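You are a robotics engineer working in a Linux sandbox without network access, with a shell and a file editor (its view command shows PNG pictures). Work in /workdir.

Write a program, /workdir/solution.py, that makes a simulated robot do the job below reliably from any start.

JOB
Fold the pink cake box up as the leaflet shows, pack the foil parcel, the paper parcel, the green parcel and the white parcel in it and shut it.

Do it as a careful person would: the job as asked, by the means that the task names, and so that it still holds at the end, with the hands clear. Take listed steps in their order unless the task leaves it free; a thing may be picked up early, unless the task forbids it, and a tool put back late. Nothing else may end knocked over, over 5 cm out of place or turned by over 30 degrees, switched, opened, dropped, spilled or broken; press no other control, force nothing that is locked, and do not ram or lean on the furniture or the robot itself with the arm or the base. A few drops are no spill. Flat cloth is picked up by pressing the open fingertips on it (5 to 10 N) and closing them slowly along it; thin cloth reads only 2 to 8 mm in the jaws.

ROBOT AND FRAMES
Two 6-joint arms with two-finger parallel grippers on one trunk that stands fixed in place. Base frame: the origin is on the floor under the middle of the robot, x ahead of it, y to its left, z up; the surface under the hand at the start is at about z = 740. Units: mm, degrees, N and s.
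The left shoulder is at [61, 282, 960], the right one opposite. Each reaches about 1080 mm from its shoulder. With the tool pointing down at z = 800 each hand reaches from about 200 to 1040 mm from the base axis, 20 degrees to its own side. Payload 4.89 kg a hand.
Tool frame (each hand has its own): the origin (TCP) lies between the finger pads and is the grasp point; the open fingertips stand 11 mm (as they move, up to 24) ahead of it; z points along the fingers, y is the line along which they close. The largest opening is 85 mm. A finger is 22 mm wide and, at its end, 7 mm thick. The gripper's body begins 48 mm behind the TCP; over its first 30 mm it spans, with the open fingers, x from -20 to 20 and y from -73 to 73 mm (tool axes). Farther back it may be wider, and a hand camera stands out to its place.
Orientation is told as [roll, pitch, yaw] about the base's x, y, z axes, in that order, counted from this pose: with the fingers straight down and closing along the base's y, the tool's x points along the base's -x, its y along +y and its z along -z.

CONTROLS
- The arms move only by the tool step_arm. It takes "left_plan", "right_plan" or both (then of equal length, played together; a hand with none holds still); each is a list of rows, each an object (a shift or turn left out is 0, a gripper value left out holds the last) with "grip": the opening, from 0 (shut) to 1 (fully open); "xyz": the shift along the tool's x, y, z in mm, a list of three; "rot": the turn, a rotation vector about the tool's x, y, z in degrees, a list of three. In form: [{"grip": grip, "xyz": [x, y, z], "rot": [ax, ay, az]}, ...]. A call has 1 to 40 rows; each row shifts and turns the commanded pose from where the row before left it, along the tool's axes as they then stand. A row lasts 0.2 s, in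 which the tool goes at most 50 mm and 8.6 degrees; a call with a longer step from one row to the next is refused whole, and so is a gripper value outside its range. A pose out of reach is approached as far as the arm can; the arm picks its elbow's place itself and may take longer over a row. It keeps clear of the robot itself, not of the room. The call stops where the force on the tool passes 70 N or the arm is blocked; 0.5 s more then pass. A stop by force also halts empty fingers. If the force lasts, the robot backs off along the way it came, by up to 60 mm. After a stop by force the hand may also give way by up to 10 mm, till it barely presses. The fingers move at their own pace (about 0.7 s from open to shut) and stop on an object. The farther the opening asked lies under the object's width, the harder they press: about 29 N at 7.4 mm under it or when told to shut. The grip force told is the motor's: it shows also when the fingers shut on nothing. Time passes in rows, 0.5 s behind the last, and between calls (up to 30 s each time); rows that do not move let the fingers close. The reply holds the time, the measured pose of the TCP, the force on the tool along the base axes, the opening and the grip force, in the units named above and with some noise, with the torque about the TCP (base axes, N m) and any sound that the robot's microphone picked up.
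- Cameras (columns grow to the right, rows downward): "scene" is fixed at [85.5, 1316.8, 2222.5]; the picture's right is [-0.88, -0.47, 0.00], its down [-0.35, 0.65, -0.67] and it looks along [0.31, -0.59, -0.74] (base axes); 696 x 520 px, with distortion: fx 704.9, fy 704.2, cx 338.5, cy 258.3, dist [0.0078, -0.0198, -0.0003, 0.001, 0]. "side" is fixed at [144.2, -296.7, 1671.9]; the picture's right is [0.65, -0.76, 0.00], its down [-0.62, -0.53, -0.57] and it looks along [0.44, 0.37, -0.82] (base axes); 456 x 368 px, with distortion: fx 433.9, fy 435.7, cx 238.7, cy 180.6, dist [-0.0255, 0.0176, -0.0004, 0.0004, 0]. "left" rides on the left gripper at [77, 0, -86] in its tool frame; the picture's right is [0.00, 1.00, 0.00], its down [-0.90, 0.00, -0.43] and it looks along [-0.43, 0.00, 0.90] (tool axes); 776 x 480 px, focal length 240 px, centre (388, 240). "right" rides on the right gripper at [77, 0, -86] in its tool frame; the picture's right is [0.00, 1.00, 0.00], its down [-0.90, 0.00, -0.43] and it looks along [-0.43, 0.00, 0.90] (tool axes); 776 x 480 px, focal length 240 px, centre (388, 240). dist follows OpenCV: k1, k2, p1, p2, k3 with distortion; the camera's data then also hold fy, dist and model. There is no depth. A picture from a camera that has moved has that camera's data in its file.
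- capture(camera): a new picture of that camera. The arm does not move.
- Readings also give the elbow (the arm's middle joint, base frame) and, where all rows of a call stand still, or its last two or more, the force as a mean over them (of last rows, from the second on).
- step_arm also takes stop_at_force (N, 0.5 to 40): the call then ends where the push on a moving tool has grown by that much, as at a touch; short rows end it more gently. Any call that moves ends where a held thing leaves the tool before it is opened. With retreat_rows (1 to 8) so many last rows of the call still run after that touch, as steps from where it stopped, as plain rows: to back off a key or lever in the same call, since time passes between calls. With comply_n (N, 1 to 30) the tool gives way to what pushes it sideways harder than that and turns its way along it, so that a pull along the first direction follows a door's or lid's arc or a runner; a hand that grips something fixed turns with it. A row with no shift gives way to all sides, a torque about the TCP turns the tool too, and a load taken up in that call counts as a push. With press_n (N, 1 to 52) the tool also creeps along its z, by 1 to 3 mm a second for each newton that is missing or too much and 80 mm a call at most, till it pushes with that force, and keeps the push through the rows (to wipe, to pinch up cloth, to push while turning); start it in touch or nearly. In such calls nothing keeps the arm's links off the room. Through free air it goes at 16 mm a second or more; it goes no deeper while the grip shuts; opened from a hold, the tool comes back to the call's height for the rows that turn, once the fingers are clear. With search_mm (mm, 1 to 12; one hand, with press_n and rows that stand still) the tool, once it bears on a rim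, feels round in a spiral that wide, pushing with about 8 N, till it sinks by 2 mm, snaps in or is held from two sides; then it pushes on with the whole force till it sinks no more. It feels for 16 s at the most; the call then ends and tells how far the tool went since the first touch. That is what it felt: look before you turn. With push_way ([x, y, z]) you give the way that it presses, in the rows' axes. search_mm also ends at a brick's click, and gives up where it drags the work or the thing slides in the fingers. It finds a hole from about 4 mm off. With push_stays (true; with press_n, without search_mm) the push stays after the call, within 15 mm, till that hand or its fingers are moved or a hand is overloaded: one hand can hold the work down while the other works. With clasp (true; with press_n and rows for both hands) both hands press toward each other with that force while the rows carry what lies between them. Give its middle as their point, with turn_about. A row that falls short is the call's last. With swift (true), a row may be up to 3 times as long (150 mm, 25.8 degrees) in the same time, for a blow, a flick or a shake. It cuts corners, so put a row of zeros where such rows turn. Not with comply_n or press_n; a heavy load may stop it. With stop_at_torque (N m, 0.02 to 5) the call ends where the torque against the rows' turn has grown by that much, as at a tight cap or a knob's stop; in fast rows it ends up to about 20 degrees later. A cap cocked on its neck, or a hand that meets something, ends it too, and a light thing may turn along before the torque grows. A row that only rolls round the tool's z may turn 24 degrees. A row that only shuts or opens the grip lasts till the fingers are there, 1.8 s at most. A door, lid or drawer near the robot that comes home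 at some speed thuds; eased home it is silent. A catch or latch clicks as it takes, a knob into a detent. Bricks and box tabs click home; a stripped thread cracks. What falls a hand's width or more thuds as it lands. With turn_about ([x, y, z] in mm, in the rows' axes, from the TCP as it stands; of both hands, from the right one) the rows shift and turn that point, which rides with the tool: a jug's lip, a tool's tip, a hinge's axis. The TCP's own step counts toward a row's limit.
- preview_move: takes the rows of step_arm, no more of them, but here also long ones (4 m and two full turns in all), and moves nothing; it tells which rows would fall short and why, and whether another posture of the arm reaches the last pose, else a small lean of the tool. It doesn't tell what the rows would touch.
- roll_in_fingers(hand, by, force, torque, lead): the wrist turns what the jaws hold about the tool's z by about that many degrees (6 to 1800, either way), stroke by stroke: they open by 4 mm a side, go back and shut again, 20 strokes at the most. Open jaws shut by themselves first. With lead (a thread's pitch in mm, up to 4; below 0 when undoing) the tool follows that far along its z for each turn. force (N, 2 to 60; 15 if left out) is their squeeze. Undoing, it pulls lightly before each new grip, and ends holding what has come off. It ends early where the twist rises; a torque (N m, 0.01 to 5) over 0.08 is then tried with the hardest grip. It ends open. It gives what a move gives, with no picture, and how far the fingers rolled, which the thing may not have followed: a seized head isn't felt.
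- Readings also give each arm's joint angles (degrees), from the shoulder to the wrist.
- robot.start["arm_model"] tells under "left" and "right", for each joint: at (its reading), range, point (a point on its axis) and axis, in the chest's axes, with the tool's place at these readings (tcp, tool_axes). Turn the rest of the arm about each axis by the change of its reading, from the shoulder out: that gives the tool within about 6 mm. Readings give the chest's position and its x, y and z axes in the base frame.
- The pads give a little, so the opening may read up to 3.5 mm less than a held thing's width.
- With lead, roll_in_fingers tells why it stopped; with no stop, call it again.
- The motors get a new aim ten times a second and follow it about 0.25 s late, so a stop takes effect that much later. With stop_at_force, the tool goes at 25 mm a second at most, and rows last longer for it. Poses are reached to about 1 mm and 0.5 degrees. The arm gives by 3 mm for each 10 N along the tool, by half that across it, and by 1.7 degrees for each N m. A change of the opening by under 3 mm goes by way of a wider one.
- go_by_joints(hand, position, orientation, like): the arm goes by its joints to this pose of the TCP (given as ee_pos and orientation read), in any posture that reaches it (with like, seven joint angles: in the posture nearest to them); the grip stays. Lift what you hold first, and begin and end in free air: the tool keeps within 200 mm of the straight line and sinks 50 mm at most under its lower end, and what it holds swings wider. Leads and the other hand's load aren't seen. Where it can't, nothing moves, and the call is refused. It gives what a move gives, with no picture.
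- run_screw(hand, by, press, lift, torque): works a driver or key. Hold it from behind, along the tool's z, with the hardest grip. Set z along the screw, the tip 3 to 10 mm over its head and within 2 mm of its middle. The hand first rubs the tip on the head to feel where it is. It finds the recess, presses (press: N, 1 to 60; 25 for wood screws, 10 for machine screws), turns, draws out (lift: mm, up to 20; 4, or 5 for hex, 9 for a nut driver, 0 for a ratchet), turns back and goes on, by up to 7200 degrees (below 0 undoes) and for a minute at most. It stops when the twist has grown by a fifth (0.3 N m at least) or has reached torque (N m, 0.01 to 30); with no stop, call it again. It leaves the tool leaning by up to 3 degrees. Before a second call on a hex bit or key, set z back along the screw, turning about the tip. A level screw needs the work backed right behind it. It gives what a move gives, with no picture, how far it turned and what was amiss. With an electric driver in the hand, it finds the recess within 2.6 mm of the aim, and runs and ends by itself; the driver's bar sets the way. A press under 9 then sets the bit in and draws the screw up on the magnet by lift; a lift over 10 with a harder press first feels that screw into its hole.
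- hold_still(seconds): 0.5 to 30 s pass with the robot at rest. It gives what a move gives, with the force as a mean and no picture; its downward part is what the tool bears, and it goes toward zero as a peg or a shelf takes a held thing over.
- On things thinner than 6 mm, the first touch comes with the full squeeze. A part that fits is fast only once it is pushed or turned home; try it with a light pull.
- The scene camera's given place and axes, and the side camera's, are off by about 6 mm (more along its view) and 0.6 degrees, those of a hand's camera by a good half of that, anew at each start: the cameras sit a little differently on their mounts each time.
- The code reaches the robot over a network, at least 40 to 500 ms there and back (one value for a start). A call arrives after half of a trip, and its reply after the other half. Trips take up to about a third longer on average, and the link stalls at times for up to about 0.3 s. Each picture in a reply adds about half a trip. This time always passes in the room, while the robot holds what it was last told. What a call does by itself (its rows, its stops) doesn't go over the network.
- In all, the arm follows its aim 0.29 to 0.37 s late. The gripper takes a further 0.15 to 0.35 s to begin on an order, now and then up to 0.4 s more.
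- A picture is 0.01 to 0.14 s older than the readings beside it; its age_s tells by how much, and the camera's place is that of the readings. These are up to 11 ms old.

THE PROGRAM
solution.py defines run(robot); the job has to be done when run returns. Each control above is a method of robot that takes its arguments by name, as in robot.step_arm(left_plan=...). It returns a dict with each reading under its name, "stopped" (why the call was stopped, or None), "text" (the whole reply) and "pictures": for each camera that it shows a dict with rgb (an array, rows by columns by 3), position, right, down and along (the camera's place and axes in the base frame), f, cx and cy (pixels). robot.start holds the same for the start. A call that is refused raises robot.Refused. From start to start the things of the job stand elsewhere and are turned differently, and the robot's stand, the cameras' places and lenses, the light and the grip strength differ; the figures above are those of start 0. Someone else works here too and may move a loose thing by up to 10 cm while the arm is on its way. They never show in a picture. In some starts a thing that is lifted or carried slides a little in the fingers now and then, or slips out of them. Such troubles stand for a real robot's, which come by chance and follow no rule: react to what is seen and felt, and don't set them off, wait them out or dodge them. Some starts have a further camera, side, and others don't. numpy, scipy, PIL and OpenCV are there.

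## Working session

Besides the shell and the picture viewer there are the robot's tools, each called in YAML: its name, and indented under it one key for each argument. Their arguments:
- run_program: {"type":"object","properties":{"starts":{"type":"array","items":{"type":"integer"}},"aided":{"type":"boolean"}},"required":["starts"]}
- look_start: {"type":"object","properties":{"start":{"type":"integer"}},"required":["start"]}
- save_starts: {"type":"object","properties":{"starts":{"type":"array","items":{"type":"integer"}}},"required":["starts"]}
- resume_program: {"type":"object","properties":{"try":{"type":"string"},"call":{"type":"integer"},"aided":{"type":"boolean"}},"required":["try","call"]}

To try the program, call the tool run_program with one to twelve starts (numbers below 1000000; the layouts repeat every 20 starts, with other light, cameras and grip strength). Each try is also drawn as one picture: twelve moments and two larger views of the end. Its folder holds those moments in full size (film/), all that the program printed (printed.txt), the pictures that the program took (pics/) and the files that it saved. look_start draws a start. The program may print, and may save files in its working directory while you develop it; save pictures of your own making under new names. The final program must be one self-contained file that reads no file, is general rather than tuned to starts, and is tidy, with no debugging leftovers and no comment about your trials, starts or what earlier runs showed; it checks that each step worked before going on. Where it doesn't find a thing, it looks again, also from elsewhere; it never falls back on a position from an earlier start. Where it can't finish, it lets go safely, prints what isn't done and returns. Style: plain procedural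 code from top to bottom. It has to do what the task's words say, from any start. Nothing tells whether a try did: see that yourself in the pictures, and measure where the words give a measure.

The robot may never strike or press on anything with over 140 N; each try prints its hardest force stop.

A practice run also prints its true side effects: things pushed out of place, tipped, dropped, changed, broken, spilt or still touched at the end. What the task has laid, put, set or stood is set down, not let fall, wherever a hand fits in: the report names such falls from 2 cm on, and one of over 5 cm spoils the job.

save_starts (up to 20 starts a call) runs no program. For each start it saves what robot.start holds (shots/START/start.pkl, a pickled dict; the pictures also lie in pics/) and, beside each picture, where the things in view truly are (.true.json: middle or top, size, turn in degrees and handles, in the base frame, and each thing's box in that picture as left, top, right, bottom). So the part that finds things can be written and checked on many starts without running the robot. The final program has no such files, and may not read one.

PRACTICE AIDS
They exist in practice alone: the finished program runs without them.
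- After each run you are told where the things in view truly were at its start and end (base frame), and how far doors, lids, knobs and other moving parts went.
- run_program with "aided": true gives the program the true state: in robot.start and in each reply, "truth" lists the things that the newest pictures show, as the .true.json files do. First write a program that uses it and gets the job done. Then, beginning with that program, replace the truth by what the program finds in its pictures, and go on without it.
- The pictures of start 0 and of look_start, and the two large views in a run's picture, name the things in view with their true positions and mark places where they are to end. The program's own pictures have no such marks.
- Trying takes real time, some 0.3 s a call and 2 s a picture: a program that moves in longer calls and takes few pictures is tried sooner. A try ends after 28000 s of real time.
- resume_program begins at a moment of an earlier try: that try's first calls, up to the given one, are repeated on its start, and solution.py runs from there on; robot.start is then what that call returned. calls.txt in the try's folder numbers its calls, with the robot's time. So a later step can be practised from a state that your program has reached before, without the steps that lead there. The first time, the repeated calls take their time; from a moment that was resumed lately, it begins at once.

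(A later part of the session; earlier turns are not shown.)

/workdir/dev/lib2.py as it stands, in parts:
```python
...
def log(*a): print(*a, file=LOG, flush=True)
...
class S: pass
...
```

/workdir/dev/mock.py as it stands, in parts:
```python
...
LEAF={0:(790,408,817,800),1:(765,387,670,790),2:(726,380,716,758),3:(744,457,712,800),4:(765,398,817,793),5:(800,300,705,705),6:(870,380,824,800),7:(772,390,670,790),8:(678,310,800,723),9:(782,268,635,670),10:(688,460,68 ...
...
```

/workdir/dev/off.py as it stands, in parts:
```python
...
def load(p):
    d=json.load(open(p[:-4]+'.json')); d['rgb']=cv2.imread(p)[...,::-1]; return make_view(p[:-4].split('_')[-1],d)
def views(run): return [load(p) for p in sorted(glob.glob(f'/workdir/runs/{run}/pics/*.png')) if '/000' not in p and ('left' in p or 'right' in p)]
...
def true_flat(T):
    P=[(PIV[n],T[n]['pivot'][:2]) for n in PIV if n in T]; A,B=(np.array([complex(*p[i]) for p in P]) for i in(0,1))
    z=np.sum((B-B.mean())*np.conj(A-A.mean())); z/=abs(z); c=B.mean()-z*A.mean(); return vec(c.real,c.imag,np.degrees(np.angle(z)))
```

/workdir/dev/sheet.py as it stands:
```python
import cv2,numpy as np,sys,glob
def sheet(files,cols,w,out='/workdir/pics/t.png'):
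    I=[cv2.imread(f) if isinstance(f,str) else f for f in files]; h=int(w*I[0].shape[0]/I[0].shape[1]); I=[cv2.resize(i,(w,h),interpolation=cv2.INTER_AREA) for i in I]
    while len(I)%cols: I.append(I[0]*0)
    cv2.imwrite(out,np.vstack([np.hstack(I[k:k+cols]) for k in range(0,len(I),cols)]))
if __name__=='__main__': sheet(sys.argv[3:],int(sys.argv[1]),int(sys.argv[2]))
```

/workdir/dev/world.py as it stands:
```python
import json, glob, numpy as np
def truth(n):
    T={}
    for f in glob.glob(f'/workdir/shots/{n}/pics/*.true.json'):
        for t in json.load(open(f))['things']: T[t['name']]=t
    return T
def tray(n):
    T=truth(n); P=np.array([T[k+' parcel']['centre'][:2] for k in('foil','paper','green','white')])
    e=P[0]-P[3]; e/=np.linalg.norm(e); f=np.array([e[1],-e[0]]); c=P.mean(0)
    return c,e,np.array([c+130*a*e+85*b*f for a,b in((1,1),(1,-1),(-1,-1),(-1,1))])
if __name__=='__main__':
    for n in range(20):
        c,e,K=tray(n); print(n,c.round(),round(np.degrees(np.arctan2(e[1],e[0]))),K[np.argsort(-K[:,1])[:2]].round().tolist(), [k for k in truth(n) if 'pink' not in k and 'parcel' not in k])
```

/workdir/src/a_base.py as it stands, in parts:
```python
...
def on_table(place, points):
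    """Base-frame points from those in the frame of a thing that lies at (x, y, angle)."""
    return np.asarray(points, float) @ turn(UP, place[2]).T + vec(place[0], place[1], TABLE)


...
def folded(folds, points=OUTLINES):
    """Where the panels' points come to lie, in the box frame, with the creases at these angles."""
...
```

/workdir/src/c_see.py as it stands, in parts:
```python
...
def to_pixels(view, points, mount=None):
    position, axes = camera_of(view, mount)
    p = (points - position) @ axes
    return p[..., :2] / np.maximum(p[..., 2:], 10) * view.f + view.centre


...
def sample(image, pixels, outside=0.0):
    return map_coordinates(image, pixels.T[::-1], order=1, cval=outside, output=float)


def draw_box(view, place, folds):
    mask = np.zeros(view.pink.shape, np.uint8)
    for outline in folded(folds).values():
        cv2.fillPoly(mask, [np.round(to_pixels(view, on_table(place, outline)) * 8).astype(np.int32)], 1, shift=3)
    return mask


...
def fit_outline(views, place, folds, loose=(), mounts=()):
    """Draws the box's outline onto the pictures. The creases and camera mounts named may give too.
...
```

```bash
cd /workdir; for r in 033 034 035 036 037 038; do echo == $r; tail -3 runs/${r}_start18/solution.py | head -2 | cut -c1-300; sed -e 's/stopped in row \([0-9]*\) ([a-z ]*): the force on the tool changed by as much as was asked; the commanded pose now lies on the row.s line, as far along as the tool got/TOUCH\1/g' -e 's/  */ /g' -e 's/\[ /[/g' -e 's/the commanded pose is now the measured one//' runs/${r}_start18/log.txt | cut -c1-170; done
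```

```text
== 033
    try:
        set_box((517,282),0); grab_side(1,-20); shift(1,(470,165),10); wing(-1,psi=58); cap('left','a'); drop_side(1); grab_side(-1,-35); wing(1,psi=58); cap('right','b'); flap('left',115,58); cap('right','c'); locate()
166 grab l:[-16 105 43] F[0.3 0. 0.4] w6.9 box517,283,741 0 t0
167 shifted l:[-16 105 43] F[-0.8 -0.1 0.7] w6.9 box470,166,741 10 t0
169 fork r:[107 -125 146] F[-1. -0.5 0.1] w5.5 RLW=26 LID=-29 BW=85
170 w90 r:[89 -97 158] F[0.2 -0.1 0.1] w5.5 RLW=85 LID=-26 TF=-0 box469,166,742 10 t1
171 wtop r:[103 -69 149] F[-2.7 1.4 0. ] w2.4 RLW=147 LID=-29 BW=85 TF=-9 box469,165,742 9 t0
173 wback r:[91 -98 156] F[-1. 1.4 -0.2] w2.0 RLW=88 LID=-28 TF=-1 box470,166,741 10 t0
174 off r:[75 -100 226] F[0. -1. 0.] w26.2 RLW=88 BW=85 TF=-1 box469,166,741 10 t0
175 cap left BW=85 FW=85 LBE=90 LFE=90 LIW=90 LLW=0 LOW=90 LWT=91 RLW=88 TF=-1 box470,166,741 10 t0
178 grab r:[-15 -103 42] F[0. 0.7 0. ] w6.7 box469,165,741 10 t0
180 fork l:[116 131 140] F[0.3 0.5 -0.1] w4.1 LLW=1 LID=-27 BW=85
181 w90 l:[88 99 158] F[0.5 1.2 0.9] w4.1 LLW=86 LID=-25 TF=-1 box469,165,742 10 t1
182 wtop l:[101 72 150] F[0.9 1.4 0. ] w4.2 LLW=142 LID=-29 TF=-4 box468,165,742 11 t1
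184 wback l:[88 100 158] F[1.2 -0.1 0.5] w4.0 LLW=87 LID=-30 TF=-2 box469,166,741 10 t0
185 off l:[70 102 228] F[-0.8 -0.5 -0.1] w26.0 LLW=85 BW=85 TF=-1
186 cap right BW=85 FW=85 LLW=85 RBE=90 RFE=90 RIW=93 RLW=87 ROW=90 RWT=88 TF=-1 box469,166,741 10 t0
188 fork l:[154 2 202] F[-0.3 -0.1 -0.1] w4.7 TF=-0 LID=-26 BW=85 RLW=87
189 ftop l:[154 2 151] F[2. 0.2 2.7] w2.3 TF=114 LID=-53 LLW=85 RLW=87 box468,166,741 11 t0
191 fback l:[155 1 182] F[0.8 0.5 0.6] w2.3 TF=68 LID=-43 LLW=85 RLW=87 box469,166,741 10 t0
192 off l:[131 1 248] F[0.5 0.9 0.6] w25.8 TF=64 LID=-35 BW=86 RLW=87 box469,165,741 10 t0
193 cap right BW=86 FW=85 LID=-35 RBE=90 RFE=90 RIW=93 RLW=87 ROW=90 RWT=87 TF=64 box469,165,741 10 t0
194 cap scene BW=86 FW=85 LID=-35 RBE=90 RFE=90 RIW=93 RLW=87 ROW=90 RWT=87 TF=64 box469,166,741 10 t0
 located [469.1 165.4] 10.2 3
== 034
    try:
        set_box((469,165.5),10.2); note(dict(truth=[dict(name=k+' parcel',centre=c,yaw=y,size=[90,w,20]) for k,c,y,w in (('foil',[434,-179,754],-87,36),('paper',[496,-174,754],-88,36),('green',[558,-169,754],-89,34),('white',[620,-164,754],-90,34))])); drop_side(-1); park('left'); packall(); move({'
198 grip r:[-95 -332 9] F[-0.5 0.2 -0.1] w35.9 box469,166,741 10 t0
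 weight [-0.1, -0.1, -1.5] 12.4
202 down r:[4 35 7] F[0.1 -0. -0.6] w35.9 
203 open r:[5 36 8] F[-0.1 0.2 -0.8] w41.1 
 f[3 35 12]-0 p[-34 -339 14]82 g[28 -345 14]81 w[90 -351 14]80
206 grip r:[-35 -340 10] F[-0.6 0.7 -0.1] w35.9 
 weight [0.3, 0.8, -0.6] 14.6
209 - r:[-22 -246 91] F[0.2 -2.9 0.2] w33.4 stopped in row 8 (right hand): the held thing left the tool;  
211 down r:[2 -36 26] F[0. 0.1 -0.3] w30.7 box490,269,741 -1 t0
212 open r:[2 -36 27] F[-0.3 0.1 -0.2] w40.7 box490,272,741 -1 t0
 f[45 132 12]-9 p[-33 -338 14]82 g[28 -345 14]81 w[90 -351 14]80
214 - r:[8 2 66] F[-0.6 -0.4 4. ] stopped in row 7 (right hand): the force on the tool passed its limit at 75 N (the readings are from after the stop);  box492,274,741 -1
215 - r:[6 2 65] F[-1.5 -1.4 6. ] stopped in row 4 (right hand): the force on the tool passed its limit at 80 N (the readings are from after the stop);  box492,275,741 -1
216 - r:[8 3 65] F[1.4 -0.5 8. ] stopped in row 4 (right hand): the force on the tool passed its limit at 98 N (the readings are from after the stop);  box494,277,741 -1 
217 - r:[5 3 65] F[-1.4 -1.1 5.2] stopped in row 4 (right hand): the force on the tool passed its limit at 81 N (the readings are from after the stop);  
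ABORT [-42.1, -11.4, 0.0, 110.8, 99.2, 90.1, -42.3] [44.2, 40.0, 0.0, 83.7, 125.4, 90.0, 34.1]
== 035
    try:
        set_box((469,165.5),10.2); note(dict(truth=[dict(name=k+' parcel',centre=c,yaw=y,size=[90,w,20]) for k,c,y,w in (('foil',[434,-179,754],-87,36),('paper',[496,-174,754],-88,36),('green',[558,-169,754],-89,34),('white',[620,-164,754],-90,34))])); drop_side(-1); park('left'); packall(); move({'
198 grip r:[-96 -333 10] F[0.8 -0.6 0.2] w36.1 box469,166,741 10 t0
 weight [0.4, 0.9, -0.3] 12.1
202 down r:[5 35 7] F[-0.3 -0.2 0. ] w36.1 
203 open r:[5 35 8] F[-0.6 -0.3 -0.6] w41.2 
 f[4 35 12]-0 p[-34 -339 14]82 g[28 -345 14]81 w[90 -351 14]80
206 grip r:[-35 -341 11] F[-0.3 -0.1 0.6] w35.9 
 weight [-0.4, 0.2, -1.6] 14.1
210 down r:[5 -35 11] F[0.5 -0.8 0.1] w35.9 
211 open r:[5 -35 12] F[0.3 -0.4 0.5] w41.3 
 f[4 35 12]-0 p[6 -34 12]-0 g[28 -345 14]81 w[90 -351 14]80
214 spread r:[3 -1 5] F[-0.2 0.1 -0.2] 
 f[3 73 12]1 p[6 -75 12]-0 g[28 -345 14]81 w[90 -351 14]80
217 grip r:[26 -346 7] F[-0.5 -0.5 -0.6] w33.9 
 weight [0.2, 0.3, 0.1] 12.5
221 down r:[3 10 5] F[0. -0.5 0.7] w33.9 box470,166,741 11 t0
222 open r:[3 10 6] F[-0.4 -0.3 0.3] w39.3 
 f[4 73 12]1 p[7 -75 12]-0 g[5 10 12]-0 w[90 -351 14]80
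225 nudge r:[4 8 7] F[-0.6 -0.8 -0.1] 
 f[4 73 12]1 p[7 -75 12]-0 g[4 37 12]2 w[90 -351 14]80
228 grip r:[90 -353 9] F[0.2 -0. 0.7] w34.1 
 weight [0.3, -0.1, -0.9] 12.6
232 down r:[6 -17 24] F[0.2 -0.2 1.3] w34.1 box458,195,741 16 t0
233 open r:[4 -17 24] F[-0.2 -1.7 1. ] w39.2 
 f[-10 104 12]7 p[8 -42 12]5 g[-6 68 12]7 w[7 -8 19]5
236 cap right BW=86 LLW=85 LWT=89 LID=-35 RBE=90 RIW=93 RLW=88 ROW=90 RWT=86 TF=64 box458,195,741 16 t0
f[-10 104 12]7 p[8 -42 12]5 g[-6 68 12]7 w[7 -8 19]5
237 cap scene BW=86 LLW=85 LWT=89 LID=-35 RBE=90 RIW=93 RLW=88 ROW=90 RWT=86 TF=64 box458,195,741 16 t0
== 036
    try:
        set_box((470,166),10.6); note(dict(truth=[dict(name='white parcel',centre=[620,-164,754],yaw=-90,size=[90,34,20])])); pack('white',-17); locate(); shut1(); shut2(64)
228 grip r:[85 -354 9] F[-0. 0.3 0. ] w34.0 box470,166,741 11 t0
 weight [0.9, 0.3, -1.8] 12.2
232 down r:[5 -18 6] F[-0.4 0.6 -0.1] w34.0 
233 open r:[5 -18 7] F[0.1 -0.2 0.3] w39.2 
 f[5 73 12]1 p[5 -75 12]-1 g[3 37 12]0 w[8 -18 12]-1
235 cap scene BW=86 FW=85 LWT=89 LID=-35 RBE=90 RFE=90 RIW=93 RLW=88 ROW=90 RWT=86 box470,166,741 11 t0
 located [470. 165.6] 10.9 3
237 grab r:[-23 -102 44] F[0.7 0.6 0. ] w6.8 LID=-35 RLW=88 BW=86 FW=85 box469,167,741 11 t0
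239 lid105 l:[53 0 154] F[1. 0. -0.2] LID=19 TF=64 LLW=85 RLW=88 FW=85
240 lid120 l:[35 0 138] F[1.2 -0.8 1.3] LID=32 TF=64 LLW=85 RLW=88 FW=85
241 lid128 l:[28 0 132] F[3.5 0.6 8. ] LID=38 TF=57 LLW=86 RLW=88 FW=85 box468,167,741 11 t0
243 away r:[-60 -231 113] F[0.2 -0.1 0.1] w29.6 LID=36 TF=55 LLW=86 RLW=88 BW=86 box460,167,741 8 t0
244 lid148 l:[1 0 109] F[0.8 1.1 0.7] LID=54 TF=55 LLW=88 RLW=88 BW=87 FW=85 box453,166,741 10 t0
245 stop r:[78 -1 22] F[0.9 -0.7 1. ] LID=53 TF=55 LLW=88 RLW=88 BW=87
246 vee l:[-38 1 117] F[-1.8 -0.8 2.3] w74.9 LID=59 TF=90 LLW=88 RLW=88 BW=87 FW=85 box443,164,741 11 t0
247 v148,75 l:[-35 1 111] F[-1.5 0.9 1.9] w67.6 LID=63 TF=100 LLW=88 RLW=88 BW=87 FW=85 box452,166,741 11 t0
248 v149,88 l:[-33 0 106] F[-3.5 -1.5 1.6] w61.6 LID=66 TF=120 LLW=88 RLW=88 BW=87 FW=85
249 v151,103 l:[-29 1 100] F[-2.2 -0.3 1.2] w53.2 LID=60 TF=127 LLW=88 RLW=88 BW=87 FW=85
250 v155,103 l:[-31 0 93] F[-0.8 0.1 1. ] w53.2 LID=61 TF=126 LLW=88 RLW=88 BW=87 FW=85
251 v160,100 l:[-34 1 85] F[0.5 -0.7 0.3] w55.7 LID=66 TF=124 LLW=88 RLW=88 BW=87 FW=85 box451,166,741 11 t0
252 172 l:[-54 0 78] F[-0. -0.2 2.7] w80.4 LID=82 TF=70 LLW=89 RLW=89 BW=87 FW=85 box449,166,741 11 t0
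253 down l:[-53 0 67] F[-1.1 0.8 7. ] w81.6 LID=85 TF=48 LLW=89 RLW=89 BW=91 FW=86
254 cap left BW=91 FW=86 LLW=89 LWT=89 LID=85 RFE=90 RIW=94 RLW=89 RWT=85 TF=48 box449,166,741 11 t0
256 up l:[-55 0 69] F[-0.8 0.2 1.3] stopped in row 3 (left hand): the held thing left the tool;  LID=84 TF=56 LLW=89 RLW=89 BW=91 FW=86
257 up l:[-52 1 82] F[0.6 -0.3 0.4] w80.4 LID=74 TF=71 LLW=89 RLW=89 BW=91 FW=86 box450,166,741 11 t0
260 cap left BW=91 FW=86 LLW=88 LWT=89 LID=55 RFE=90 RIW=94 RLW=88 RWT=85 TF=71 box450,166,741 11 t0
261 cap scene BW=91 FW=86 LLW=88 LWT=89 LID=55 RFE=90 RIW=94 RLW=88 RWT=85 TF=71 box450,166,741 11 t0
== 037
    try:
        set_box((451,166),11); shut3()
252 v155,115 l:[-25 0 95] F[0.9 -0.6 -0.1] w43.1 LID=61 TF=135 LLW=88 RLW=88 BW=89 FW=85 box440,169,741 11 t0
253 v160,108 l:[-31 0 88] F[-0. -0.1 0.8] w48.2 LID=66 TF=126 LLW=88 RLW=88 BW=90 FW=85 box442,169,741 11 t0
254 v164,102 l:[-33 0 81] F[-0.1 1.5 1.2] w50.4 LID=71 TF=122 LLW=89 RLW=89 BW=90 FW=85
255 165 l:[-50 0 88] F[0.5 0.2 1.8] w80.9 LID=72 TF=78 LLW=89 RLW=89 BW=90 FW=85 box441,169,741 11 t0
256 172 l:[-52 -1 77] F[-0.9 -1.1 2.1] w80.5 LID=81 TF=70 LLW=89 RLW=89 BW=90 FW=85
257 down l:[-48 -1 65] F[1.3 1.9 8.1] w80.8 LID=86 TF=39 LLW=89 RLW=89 BW=91 FW=86 box440,168,741 11 t0
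258 cap left BW=91 FW=86 LLW=89 LID=86 RBE=90 RFE=90 RIW=94 RLW=89 RWT=85 TF=39 box440,168,741 11 t0
260 up l:[-49 -1 80] F[0. -0.5 1.4] w80.9 LID=74 TF=62 LLW=89 RLW=89 BW=91 FW=86
262 cap left BW=91 FW=86 LLW=88 LWT=89 LID=56 RFE=90 RIW=94 RLW=88 RWT=85 TF=62 box440,168,741 11 t0
264 cap left BW=91 FW=86 LLW=88 LWT=89 LID=56 RFE=90 RIW=94 RLW=88 RWT=85 TF=62 box440,168,741 11 t0
265 cap scene BW=91 FW=86 LLW=88 LWT=89 LID=56 RFE=90 RIW=94 RLW=88 RWT=85 TF=62 box440,168,741 11 t0
== 038
    try:
        set_box((442,169),11); shut4()
[-24.7 -5.1 80.4] [[-0. 0.9 0.4]
 [1. 0. 0. ]
 [0. 0.4 -0.9]]
255 r(-2, 84) l:[-28 0 76] F[-1.7 -0.3 1.2] w55.1 LID=74 TF=115 LLW=89 RLW=89 BW=91 FW=85 box443,173,741 11 t0
256 r(-2, 78) l:[-31 0 74] F[0.2 0.3 1.3] w61.0 LID=79 TF=97 LLW=89 RLW=89 BW=91 FW=85 box444,174,741 11 t0
257 r(-2, 73) l:[-36 0 73] F[1. -0.3 0.5] w68.1 LID=84 TF=94 LLW=89 RLW=89 BW=91 FW=85
258 r(-2, 70) l:[-40 0 74] F[-0.2 0.7 2.3] w78.0 LID=86 TF=93 LLW=89 RLW=89 BW=91 FW=85
259 down l:[-38 -1 61] F[3.6 0.3 7.1] w82.4 LID=91 TF=89 LLW=89 RLW=89 BW=91 FW=85 box438,172,741 11 t0
260 cap left BW=91 FW=85 LLW=89 LWT=89 LID=91 RBE=90 RFE=90 RIW=94 RLW=89 RWT=85 TF=89 box438,172,741 11 t0
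262 up l:[-41 1 81] F[-0.8 0.4 -0.2] w78.0 LID=91 TF=89 LLW=89 RLW=89 BW=91 FW=85 box437,172,741 11 t0
264 cap left BW=91 FW=85 LFE=90 LLW=89 LWT=89 LID=91 RFE=90 RIW=94 RLW=89 RWT=85 TF=89 box437,172,741 11 t0
266 cap left BW=91 FW=85 LFE=90 LLW=89 LWT=89 LID=91 RFE=90 RIW=94 RLW=89 RWT=85 TF=89 box437,172,741 11 t0
267 cap scene BW=91 FW=85 LFE=90 LLW=89 LWT=89 LID=91 RFE=90 RIW=94 RLW=89 RWT=85 TF=89 box437,172,741 11 t0
```

```bash
cd /workdir; python3 - <<'E'
exec(open('dev/off.py').read())
out=[]
for s in (3,8,12,13,15,17):
    V=views(f'039_start{s}'); T=json.load(open(f'runs/039_start{s}/truth.json'))
    c=np.mean([T[k+' parcel']['centre'] for k in('foil','paper','green','white')],0)
    for v in (V[3],V[0]):
        g=np.stack(np.meshgrid(np.arange(-170,170.),np.arange(-170,170.),indexing='ij'),-1)[::-1,::-1]+c[:2]
        px=to_pixels(v,np.dstack([g,np.full(g.shape[:2],764.)])).astype(np.float32)
        out.append(cv2.remap((v.rgb[...,::-1]-8).clip(0,255).astype(np.uint8),px[...,0],px[...,1],cv2.INTER_CUBIC))
sheet(out,4,440)
E
```

```text
(no output)
```

View /workdir/pics/t.png

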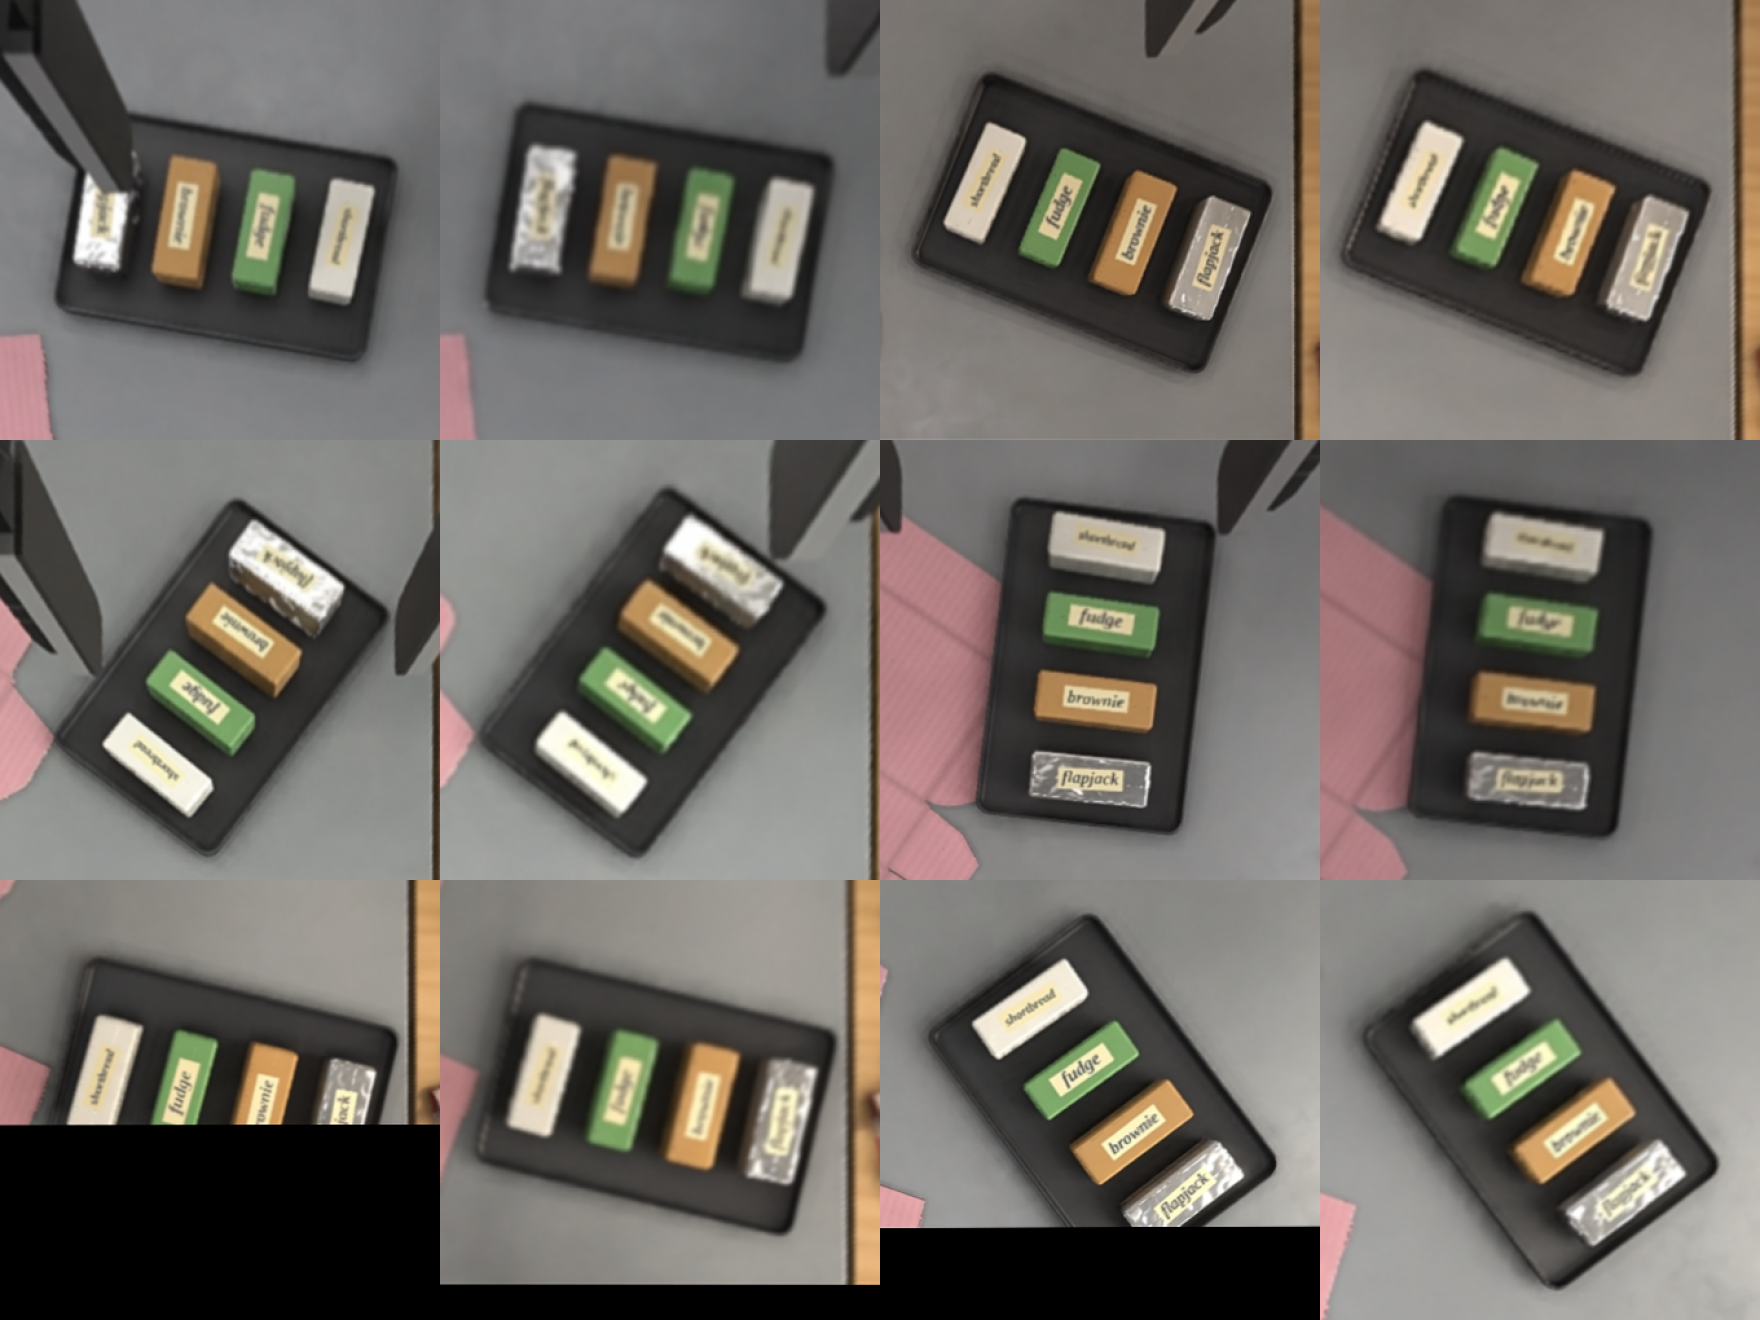

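```bash
cd /workdir; cat runs/*/log.txt runs/*/printed.txt 2>/dev/null | grep -oE "(stopped in row|heard|row [0-9]+|left hand|right hand|fell short|falls short|the push|press)[^=]*" | sed -E 's/[0-9]+(\.[0-9]+)?/N/g' | cut -c1-230 | sort | uniq -c | sort -rn | head -30; python3 - <<'E'
import pickle
s=pickle.load(open('/workdir/shots/0/start.pkl','rb')); print(s.keys()); print(s['text'][:600] if 'text' in s else '')
E
cat runs/024_start18/log.txt | cut -c1-180; cat runs/027_start18/log.txt | cut -c1-160 | head -40
```

```text
     52 stopped in row N (right hand): the held thing left the tool; the commanded pose is now the measured one ROW
      4 stopped in row N (right hand): the force on the tool passed its limit at N N (the readings are from after the stop); the commanded pose is now the measured one ROW
      3 stopped in row N (right hand): the force on the tool passed its limit at N N (the readings are from after the stop); the commanded pose is now the measured one  boxN,N,N -N tN
      2 stopped in row N (right hand): the force on the tool passed its limit at N N (the readings are from after the stop); the commanded pose is now the measured one RFE
      2 stopped in row N (left hand): the held thing left the tool; the commanded pose is now the measured one LOW
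      2 stopped in row N (left hand): the held thing left the tool; the commanded pose is now the measured one BW
      2 stopped in row N (left hand): the force on the tool passed its limit at N N (the readings are from after the stop); the commanded pose is now the measured one ROW
      2 stopped in row N (left hand): the force on the tool passed its limit at N N (the readings are from after the stop); the commanded pose is now the measured one LFE
      2 stopped in row N (left hand): the force on the tool passed its limit at N N (the readings are from after the stop); the commanded pose is now the measured one BW
      2 stopped in row N (left hand): the force on the tool passed its limit at N N (the readings are from after the stop); the commanded pose is now the mea FW
      1 stopped in row N (right hand): the held thing left the tool; the commanded pose is now the measured one 
      1 stopped in row N (right hand): the force on the tool passed its limit at N N (the readings are from after the stop); the commanded pose is now the measured one RBE
      1 stopped in row N (right hand): the force on the tool passed its limit at N N (the readings are from after the stop); the commanded pose is now the measured one FW
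      1 stopped in row N (right hand): the force on the tool passed its limit at N N (the readings are from after the stop); the commanded pose is now the measured one 
      1 stopped in row N (right hand): the force on the tool changed by as much as was asked; the commanded pose now lies on the row's line, as far along as the tool got stopped in row N (right hand): the force on the tool changed by as m
      1 stopped in row N (left hand): the held thing left the tool; the commanded pose is now the measured one LID
      1 stopped in row N (left hand): the force on the tool passed its limit at N N (the readings are from after the stop); the commanded pose is now the measured one LOW
      1 stopped in row N (left hand): the force on the tool changed by as much as was asked; the commanded pose now lies on the row's line, as far along as the tool got stopped in row N (left hand): the force on the tool changed by as muc
      1 stopped in row N (left hand): the arm was blocked (arm near the other arm); the commanded pose is now the measured one BW
      1 right hand out of reach, approached as far as the arm can: row N (row N: the arm would meet the other arm; short by N mm and N degrees) stopped in row N (right hand): the arm was blocked (arm near the other arm); the commanded pos
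      1 right hand out of reach, approached as far as the arm can: row N (row N: the arm would meet the other arm; short by N mm and N degrees) BW
      1 press r:[ N N  N] F[-N -N N] heard: click, click LOW
      1 press l:[  N -N   N] F[-N  N.  N] heard: click, click ROW
      1 left hand out of reach, approached as far as the arm can: row N (row N: the arm would meet the robot's body; short by N mm and N degrees) BW
      1 left hand out of reach, approached as far as the arm can: row N (row N: the arm would meet the other arm; short by N mm and N degrees) ROW
      1 left hand out of reach, approached as far as the arm can: row N (row N: the arm would meet the other arm; short by N mm and N degrees) BW
      1 heard: click, click ROW
dict_keys(['stopped', 'text', 'time', 'left_ee_pos', 'left_orientation', 'left_wrist_force', 'left_moment', 'left_width', 'left_grasp_force', 'left_joint angles', 'left_elbow', 'right_ee_pos', 'right_orientation', 'right_wrist_force', 'right_moment', 'right_width', 'right_grasp_force', 'right_joint angles', 'right_elbow', 'chest position', 'chest axes', 'pictures', 'arm_model'])
time: 0.0
left_ee_pos: [631.5, 292.0, 985.1]
left_orientation: [0.0, 0.0, 0.0]
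left_wrist_force: [-0.2, -0.7, 0.3]
left_moment: [-0.01, 0.0, 0.0]
left_width: 85.1
left_grasp_force: 0.1
left_joint angles: [-0.6, 14.4, 0.0, 97.2, 111.7, 90.0, -0.6]
left_elbow: [166.3, 415.1, 1372.4]
right_ee_pos: [619.9, -219.4, 1050.5]
right_orientation: [0.0, 0.0, 0.0]
right_wrist_force: [0.0, -0.6, 0.3]
right_moment: [-0.02, -0.02, 0.0]
right_width: 85.1
right_grasp_force: 0.1
right_joint angles: [6.7, 13.0, 0.0, 89.0, 102.0, 90.0, 6.7]
right_elbow: [152.7, -400.8, 1372.7]
chest position: [-0.1, -0.1, 959.8]

14    cap scene BW=0 FW=65 LFE=-0 LOW=0 RBE=0 RFE=0 RIW=-0 ROW=0 RWT=-0 box546,198,741 90 t0
   located [546.5 197.9] 89.8 5
16 pinch r:[-86 -39  35] F[-0.1  0.7  5.2] w2.0 FW=90 LFE=-0 box547,178,741 90 t0
17 carried r:[-66 -41  35] F[-0.4 -1.3  6.6] w2.0 FW=90 LFE=-0 box480,239,741 -19 t0
18 over r:[-41 -41  20] F[-0.3 -2.2  6. ] w2.5 FW=147 LFE=-9 box476,239,741 -20 t0
20 back r:[-68 -40  35] F[-1.6  1.5  8. ] w2.3 FW=91 LFE=-8 box477,240,741 -20 t0
21 open r:[-68 -40  38] F[0.2 0.7 0. ] w42.6 FW=89 LFE=-8 box478,239,741 -20 t0
23    cap scene BW=-0 FW=89 LFE=-8 LOW=0 LWT=0 RBE=0 RFE=-8 RIW=-0 ROW=0 RWT=0 box478,239,741 -20 t0
27 hold l:[209 -13   3] F[-7.  -1.8 28.3] BW=-0 LID=0 RLW=0 RBE=0
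30 edge r:[ 212 -166    0] F[ 0.6 -0.8 -0.2] BW=-0 LID=0 RLW=0 RBE=0
32 pried r:[ 214 -142   45] F[ 1.1 -6.1  6.5] BW=-0 LID=0 RLW=53 RBE=0 box479,241,741 -20 t0
36 hold l:[-34   0   5] F[ 0.9 -2.5 22.3] BW=-0 RLW=23 RBE=0
38 in r:[ 210 -139    8] F[-0.6 -1.1  1. ] BW=-0 LID=-0 RLW=34
39 plough0 r:[ 211 -125    8] F[-0.8 -1.9  2.6] BW=0 LID=-0 RLW=39 TF=0
40 plough3 r:[ 212 -112   10] F[ 1.3 -4.8 -0.5] BW=2 LID=2 RLW=41 TF=0 box480,242,741 -19 t0
41 plough8 r:[211 -98  15] F[ 1.6 -4.7  0.6] BW=5 LID=4 RLW=43 TF=0 box480,244,741 -17 t0
42 plough18 r:[208 -95  34] F[-1.3 -2.1 -1.2] BW=13 LID=5 RLW=42 TF=0 box481,245,741 -17 t0
43 plough30 r:[201 -96  64] F[-0.  -0.2 -1.3] BW=24 LID=8 RLW=37 TF=0
44 plough45 r:[179 -96  96] F[-0.4 -2.8 -1.9] BW=40 LID=6 RLW=34 TF=0 box481,245,741 -16 t0
45 plough60 r:[149 -96 122] F[ 1.1 -0.8 -0.4] BW=55 LID=7 RLW=31 TF=0 box482,246,741 -16 t0
46 plough75 r:[114 -97 140] F[ 0.5 -0.1 -0.8] BW=70 LID=8 RLW=30 TF=0
47 plough90 r:[ 76 -92 143] F[ 0.7  0.1 -0.2] BW=86 LID=7 RLW=25 TF=0 box481,246,741 -16 t0
48 plough92 r:[ 73 -59  58] F[ 1.2 -0.2  0.7] BW=95 LID=1 RLW=24
49 plough100 r:[ 67 -50  51] F[ 1.9 -0.4 -0.3] BW=102 LID=1 RLW=24
50 over r:[ 37 -50  43] F[ 6.7 -0.5  1.9] BW=133 LID=-22 RLW=24
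51 over r:[ 28 -50  35] F[ 9.5 -2.7  5.7] BW=144 LID=-40 RLW=24
52 over r:[ 23 -51  28] F[13.2 -5.9 12.5] BW=154 LID=-54 RLW=24
54 back r:[124 -59  38] F[-0.3  0.4 -0.1] BW=87 LID=-29 RLW=24 TF=-0 box480,246,741 -16 t0
57    cap scene LLW=0 LID=-29 RBE=-34 RFE=-8 RIW=-0 RLW=24 ROW=0 RWT=0 TF=-0 box480,245,741 -16 t0
59 pinch r:[-69 -39  28] F[1.3 0.3 0.7] w2.0 FW=90 LFE=-8 box477,242,741 -20 t0
60 carried r:[-66 -40  29] F[-0.4 -0.5  0.2] w2.0 FW=90 LFE=-8 box510,280,742 0 t1
61 open r:[-66 -40  32] F[ 0.6 -0.5  0.1] w43.1 FW=89 LFE=-8 box510,280,741 0 t0
63    cap scene BW=84 FW=89 LFE=-8 LID=-32 RBE=-31 RFE=-8 RIW=-0 RLW=24 ROW=0 RWT=-0 box510,280,741 0 t0
66 hold r:[   0 -203    5] F[-4.1 -1.8 20.6] FW=89
68 ear90 l:[-16 115  13] F[-3.6  6.5  4.8] LFE=90 box515,279,741 -1 t0
69 ear140 l:[-26  73   9] F[-0.1  0.2  0.7] LFE=148 FW=88
71 back l:[-43 148  11] F[0.2 0.5 0.6] LFE=71 box514,279,741 -1 t0
74 ear90 l:[ 18 113  15] F[ 0.  -1.3  0.8] LBE=-35
75 ear140 l:[28 73 14] F[ 0.9 -1.3 -0.5] LBE=-35 BW=85 box513,279,741 -1 t0
77 back l:[ 43 149  12] F[ 0.  -0.6  0. ] LBE=-34 box514,279,741 -1 t0
81 hold l:[  0 206   5] F[-5.1 -5.1 19.8] LBE=-34
83 ear90 r:[ -17 -114    7] F[-0.6 -3.1  2.1] RFE=104 box519,281,741 0 t0
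84 ear140 r:[-25 -73   4] F[ 0.   0.  -0.6] RFE=150 FW=87
86 back r:[ -43 -149    5] F[0.8 0.2 0.8] RFE=89 box518,281,741 0 t0
89 ear90 r:[  18 -112    9] F[1.1 0.3 0.4] RBE=-35 box517,282,741 0 t0
90 ear140 r:[ 27 -72   8] F[-0.3  0.8  0.1] RBE=-35 BW=84
92 back r:[  43 -149    6] F[ 0.8 -0.5 -0.2] RBE=-35 box513,281,741 -1 t0
94    cap scene LBE=-34 LFE=72 LIW=0 LOW=-0 LWT=-0 RBE=-35 RIW=0 RLW=24 ROW=1 RWT=0 box513,281,741 -1 t0
99 hold l:[-8 44  5] F[-6.2 -3.5 26.2] RWT=0 RIW=0 FW=82 BW=84
102 edge r:[  -8 -246    0] F[0.3 0.6 0.2] ROW=0 RWT=0 RIW=0 RFE=72 FW=82 BW=84 box513,282,741 -1 t0
104 pried r:[  -9 -213   48] F[ 0.1 -1.5  0.8] ROW=0 RWT=14 RIW=46 RFE=72 FW=82 BW=84 box514,284,741 -1 t0
107 in r:[  -9 -215    9] F[ 0.8 -0.1 -0.2] ROW=4 RWT=3 RIW=25 RFE=72
108 ramp r:[  -7 -200   10] F[-0.8 -0.7  0.4] ROW=5 RWT=4 RIW=26 RFE=72
109 ramp r:[  -8 -185   10] F[-0.3 -0.9 -0.6] ROW=8 RWT=6 RIW=30 RFE=72 RBE=-34
110 ramp r:[  -8 -170   14] F[-0.6 -1.3  0.5] ROW=21 RWT=3 RIW=22 RFE=72 RBE=-34 box515,284,741 -1 t0
111 ramp r:[  -8 -152   25] F[ 0.6 -0.5 -1.2] ROW=38 RWT=2 RIW=20 RFE=76 RBE=-34
112 ramp r:[  -8 -134   40] F[ 0.  -0.5  0.1] ROW=62 RWT=1 RIW=20 RFE=84 RBE=-34
113 ramp r:[  -8 -121   48] F[-0.2 -0.2 -0.7] ROW=80 RWT=1 RIW=20 RFE=88 RBE=-34
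114 ramp r:[  -8 -116   51] F[ 1.1 -1.2 -0.6] ROW=86 RWT=1 RIW=20 RFE=89 RBE=-34
116 ease r:[  -8 -259   89] F[-0.4  0.4  1.1] RWT=1 RIW=19 RFE=89
118 straddle r:[   0 -172   69] F[-0.4  0.5 -0.4] w70.2 ROW=60 RWT=2 RIW=21 RFE=89 RBE=-34 FW=80 BW=84
119 straddle r:[  -1 -132   80] F[-0.2  0.1  0.1] w70.2 ROW=81 RWT=2 RIW=22 RFE=89 RBE=-34 FW=80 BW=84
120 straddle r:[   0 -108   75] F[ 0.   0.1 -0.1] w70.2 ROW=90 RWT=6 RIW=29 RFE=91 RBE=-34 FW=80 BW=84
121 straddle r:[  0 -92  61] F[ 0.6 -0.7  1.6] w70.7 ROW=94 RWT=13 RIW=46 RFE=110 RBE=-34 FW=80 BW=84
122 straddle r:[  0 -83  43] F[ 0.8 -0.7  0.9] w70.7 ROW=96 RWT=15 RIW=71 RFE=126 RBE=-34 FW=80 BW=84
123 roll100 r:[  0 -82  40] F[-0.6  1.5  3.9] w65.3 ROW=94 RWT=12 RIW=86 RFE=114 RBE=-34 FW=80 BW=84
124 roll110 r:[ -1 -83  42] F[-1.9  3.2 12.9] w61.8 ROW=94 RWT=11 RIW=89 RFE=113 RBE=-34 FW=80 BW=84
125 roll120 r:[ -1 -83  44] F[-3.   2.3 21.4] w57.8 ROW=94 RWT=11 RIW=91 RFE=112 RBE=-34 FW=81 BW=84
126 roll130 r:[  0 -83  46] F[-3.7  6.2 31.1] w52.4 ROW=93 RWT=10 RIW=94 RFE=110 RBE=-34 FW=82 BW=84
127 roll140 r:[  0 -83  48] F[-6.5 10.7 39.3] w47.2 ROW=93 RWT=8 RIW=99 RFE=108 RBE=-34 FW=82 BW=84
128 roll150 r:[  0 -85  47] F[-8.4 10.  42.6] w46.7 ROW=92 RWT=8 RIW=103 RFE=105 RBE=-34 FW=83 BW=84
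129 roll160 r:[  0 -95  19] F[0.1 2.7 0.3] w23.3 ROW=90 RWT=25 RIW=137 RFE=90 RBE=-34 FW=85 BW=84
130 roll170 r:[  0 -99  18] F[-1.1  2.3 -0.6] w15.5 ROW=90 RWT=40 RIW=132 RFE=90 RBE=-34 FW=86 BW=84
131 roll180 r:[   0 -101   17] F[ 0.7  6.4 -1.7] w9.1 ROW=90 RWT=50 RIW=129 RFE=90 RBE=-34 FW=86 BW=84
132 squeeze r:[   0 -101   17] F[ 0.8  8.8 -0.7] w6.2 ROW=90 RWT=52 RIW=127 RFE=90 RBE=-34 FW=86 BW=84 box515,283,741 -1 t0
133 open r:[   0 -101   20] F[ 0.3  0.1 -0.3] w34.4 ROW=90 RWT=41 RIW=122 RFE=90 RBE=-34 FW=86 BW=84
134 clear r:[   0 -104  129] F[-0.4  0.2  0. ] w34.4 RWT=26 RIW=76 RFE=88 FW=86 BW=84
135    cap scene BW=84 FW=86 LBE=-34 LFE=72 LOW=0 LWT=-0 RFE=88 RIW=76 RLW=24 RWT=26 box515,283,741 -1 t0
57    cap scene LLW=0 LID=-29 RBE=-34 RFE=-8 RIW=-0 RLW=24 ROW=0 RWT=0 TF=-0 box480,245,741 -16 t0
60 pinch r:[-69 -40  29] F[-0.8 -0.5  0.7] w2.0 FW=90 LFE=-8 box477,246,741 -16 t0
61 carried r:[-66 -41  30] F[0.1 0.6 1. ] w2.0 FW=90 LFE=-8 box510,280,742 0 t0
63 open r:[-69 -41  33] F[-0.4  0.4  0.9] w42.5 FW=85 LFE=-8 box510,280,741 0 t0
65    cap scene BW=84 FW=85 LFE=-8 LID=-32 RBE=-31 RFE=-8 RIW=-0 RLW=24 ROW=0 RWT=-0 box510,280,741 0 t0
68 hold r:[   1 -205    5] F[-4.  -1.7 19.6] FW=85
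71 ear70 l:[-29 127  25] F[ 0.4 -0.5 -0.5] LFE=73
72 ear140 l:[-32  75  25] F[ 0.2 -0.2  0.6] LFE=144 FW=85
74 back l:[-48 146  23] F[-0.3 -0.6  0.3] LFE=86
77 ear70 l:[ 28 130  27] F[4.5 4.8 3.9] LBE=11 box492,277,744 4 t2
78 ear140 l:[ 24 117  29] F[ 0.8  0.2 -0.1] LBE=-0 box487,275,741 6 t0
81 ear140 l:[ 25 119  30] F[ 0.6 -0.3  0.5] LBE=6 box486,275,744 6 t2
84 ear140 l:[ 26 119  33] F[ 0.4 -0.6 -0.7] LBE=3 box486,275,745 6 t2
88 back l:[ 48 146  23] F[ 0.9  0.8 -0.4] LBE=-0 box487,261,741 7 t0
92 hold l:[  0 206   4] F[-4.1 -5.3 20.4] LBE=-0 box488,261,741 7 t0
95 ear70 r:[ -29 -128   23] F[-0.6  0.4  0.1] RFE=-5 FW=92 box529,268,741 16 t0
96 ear140 r:[-31 -76  24] F[ 0.2  0.5 -1. ] RFE=-6 FW=92 box544,272,741 19 t0
98 back r:[ -48 -145   21] F[ 0.9 -0.4 -0.4] RFE=-6 FW=89 box544,272,741 20 t0
101 ear70 r:[  29 -128   25] F[ 0.2  0.3 -0.8] RBE=-28
102 ear140 r:[ 31 -75  24] F[0.1 0.3 0.1] RBE=-28 BW=83 box544,272,741 19 t0
104 back r:[  46 -145   22] F[-0.4  0.1  0.1] RBE=-28
106    cap scene LBE=-1 LFE=85 LIW=-0 LLW=1 LOW=0 LWT=-0 RFE=-8 RIW=1 ROW=0 RWT=-1 box544,272,741 19 t0
112 hold l:[-8 45  5] F[-5.3 -2.8 27.8] RFE=-8 FW=73 BW=83
115 edge r:[  -6 -256    0] F[-0.7  0.1  1.6] RWT=-1 RIW=1 RFE=-8 FW=73 BW=83
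117 pried r:[  -6 -145   47] F[ 0.3 -0.1 -0.1] ROW=0 RWT=-1 RFE=-5 FW=89 BW=83
121 in r:[  -9 -215   10] F[-1.2  0.2  0.2] ROW=0 RWT=-1 RIW=1 RFE=-5 box545,272,741 19 t0
122 ramp r:[  -9 -200    9] F[-0.9  0.5 -0.4] ROW=0 RWT=-1 RIW=1 RFE=-5
123 ramp r:[  -9 -185   11] F[-0.3  0.2 -0.3] ROW=0 RWT=-1 RIW=1 RFE=-5
124 ramp r:[  -9 -170   15] F[-0.2  0.8  0.5] ROW=0 RWT=-1 RIW=1 RFE=-5
125 ramp r:[  -9 -152   25] F[ 0.6 -0.6  0.2] ROW=0 RWT=-1 RIW=1 RFE=-5
126 ramp r:[  -9 -134   40] F[ 0.3 -1.   1.1] ROW=0 RWT=-1 RIW=1 RFE=-5
127 ramp r:[  -9 -122   47] F[-0.5  0.   0. ] ROW=0 RWT=-1 RFE=-5
128 ramp r:[  -9 -117   50] F[ 0. -1.  0.] ROW=0 RWT=-1 RFE=-5
130 ease r:[  -9 -260   89] F[ 1.  -0.2  0.1] RIW=0 RFE=-5
132 straddle r:[  -1 -175   69] F[0.5 0.9 0.6] w75.5 ROW=0 RWT=-1 RIW=0 RFE=-5 FW=91 BW=83
133 straddle r:[  -1 -135   83] F[-0.1  0.4  0.7] w75.5 ROW=0 RWT=-1 RFE=-5 FW=91 BW=83 box545,273,741 19 t0
134 straddle r:[  -1 -108   78] F[-1.9 -1.3  0.1] w75.8 ROW=0 RWT=-1 RFE=0 FW=92 BW=83
135 straddle r:[ -2 -91  65] F[-3.7 -2.7  2.6] w76.7 ROW=0 RWT=-0 RFE=1 FW=92 BW=83 box547,275,741 20 t0
136 straddle r:[ -2 -85  53] F[-3.8 -3.9  3.1] w77.8 ROW=0 RWT=-0 RFE=1 FW=92 BW=83 box549,276,741 21 t0
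137 straddle r:[ -1 -88  45] F[-4.2  0.4  1.5] w74.9 ROW=0 RWT=-0 RFE=1 FW=92 BW=83
```

```bash
cd /workdir; cat > src/d_room.py <<'E'


# ---------------------------------------------------------------- room on the table

CELL = 4
CELLS = np.stack(np.meshgrid(np.arange(160, 1040, CELL), np.arange(-400, 800, CELL), TABLE, indexing='ij'), axis=-1)[:, :, 0]


def map_table(views):
    """The table's front edge as a line, and for each cell how far off the nearest other thing stands."""
    marked, seen = np.zeros((2, *CELLS.shape[:2]))
    for view in views:
        shade = np.log(cv2.GaussianBlur(view.rgb, (0, 0), 1))
        slope = np.hypot(*np.gradient(shade, axis=(0, 1))).max(axis=2)
        unseen = view.hidden | cv2.dilate(draw_box(view, S.place, S.folds) & view.pink, np.ones((9, 9), np.uint8))
        pixels = to_pixels(view, CELLS.reshape(-1, 3))
        shown = sample(unseen, pixels, 1).reshape(seen.shape) < 0.1
        rough = shown & (sample(slope, pixels).reshape(seen.shape) > 0.03)
        marked += shown * cv2.dilate(rough.astype(np.uint8), np.ones((3, 3), np.uint8))
        seen += shown
    blocked = marked > 0.7 * seen

    x, y = CELLS[..., 0], CELLS[..., 1]
    lines = [(slant, x0) for slant in np.arange(-0.12, 0.13, 0.01) for x0 in range(170, 430, CELL)]
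    front = max(lines, key=lambda line: np.sum(blocked & (abs(x - np.polyval(line, y)) < CELL)))
    blocked &= x > np.polyval(front, y) + 16
    _, blobs, stats, _ = cv2.connectedComponentsWithStats(blocked.astype(np.uint8))
    blocked &= stats[blobs, cv2.CC_STAT_AREA] > 40
    return front, CELL * cv2.distanceTransform((~blocked).astype(np.uint8), cv2.DIST_L2, 5)
E
python3 - <<'E'
exec(open('dev/off.py').read()); exec(open('src/d_room.py').read())
import world
from mock import LEAF
out=[]
for s in (3,8,12,13,15,17):
    V=views(f'039_start{s}'); V=[V[i] for i in (0,1,2,4,5)]; T=json.load(open(f'runs/039_start{s}/truth.json'))
    S.mount={'left':np.zeros(6),'right':np.zeros(6)}
    S.place,S.folds,S.mount,sh=fit_outline(V,true_flat(T),{},(),('left','right'))
    t=time.time(); front,D=map_table(V); print(s,sh,front,time.time()-t)
    im=cv2.cvtColor((D.clip(0,60)*4).astype(np.uint8),cv2.COLOR_GRAY2BGR); im=cv2.resize(im,None,fx=2,fy=2,interpolation=cv2.INTER_NEAREST)
    P=lambda p:np.round((np.asarray(p)[:,1::-1]-[-400,160])/2).astype(np.int32)
    for o in folded({}).values(): cv2.polylines(im,[P(on_table(S.place,o))],True,(200,100,255))
    cv2.polylines(im,[P(world.tray(s)[2])],True,(0,255,0)); cv2.polylines(im,[P(np.reshape(LEAF[s],(2,2)))],False,(0,255,0))
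    cv2.polylines(im,[P([(np.polyval(front,y),y) for y in(-400,800)])],False,(255,0,0))
    out.append(im[::-1,::-1])
sheet(out,3,600)
E
```

```text
3 0.9211222869242985 (np.float64(-5.551115123125783e-17), 326) 0.4983377456665039
8 0.9443288241415192 (np.float64(-5.551115123125783e-17), 274) 0.462205171585083
12 0.8794089609151573 (np.float64(-5.551115123125783e-17), 326) 0.47937917709350586
13 0.7344213649851632 (np.float64(0.009999999999999953), 226) 0.47212862968444824
15 0.8992768595041323 (np.float64(-5.551115123125783e-17), 230) 0.46501803398132324
17 0.8837837837837837 (np.float64(-5.551115123125783e-17), 274) 0.48125386238098145
```

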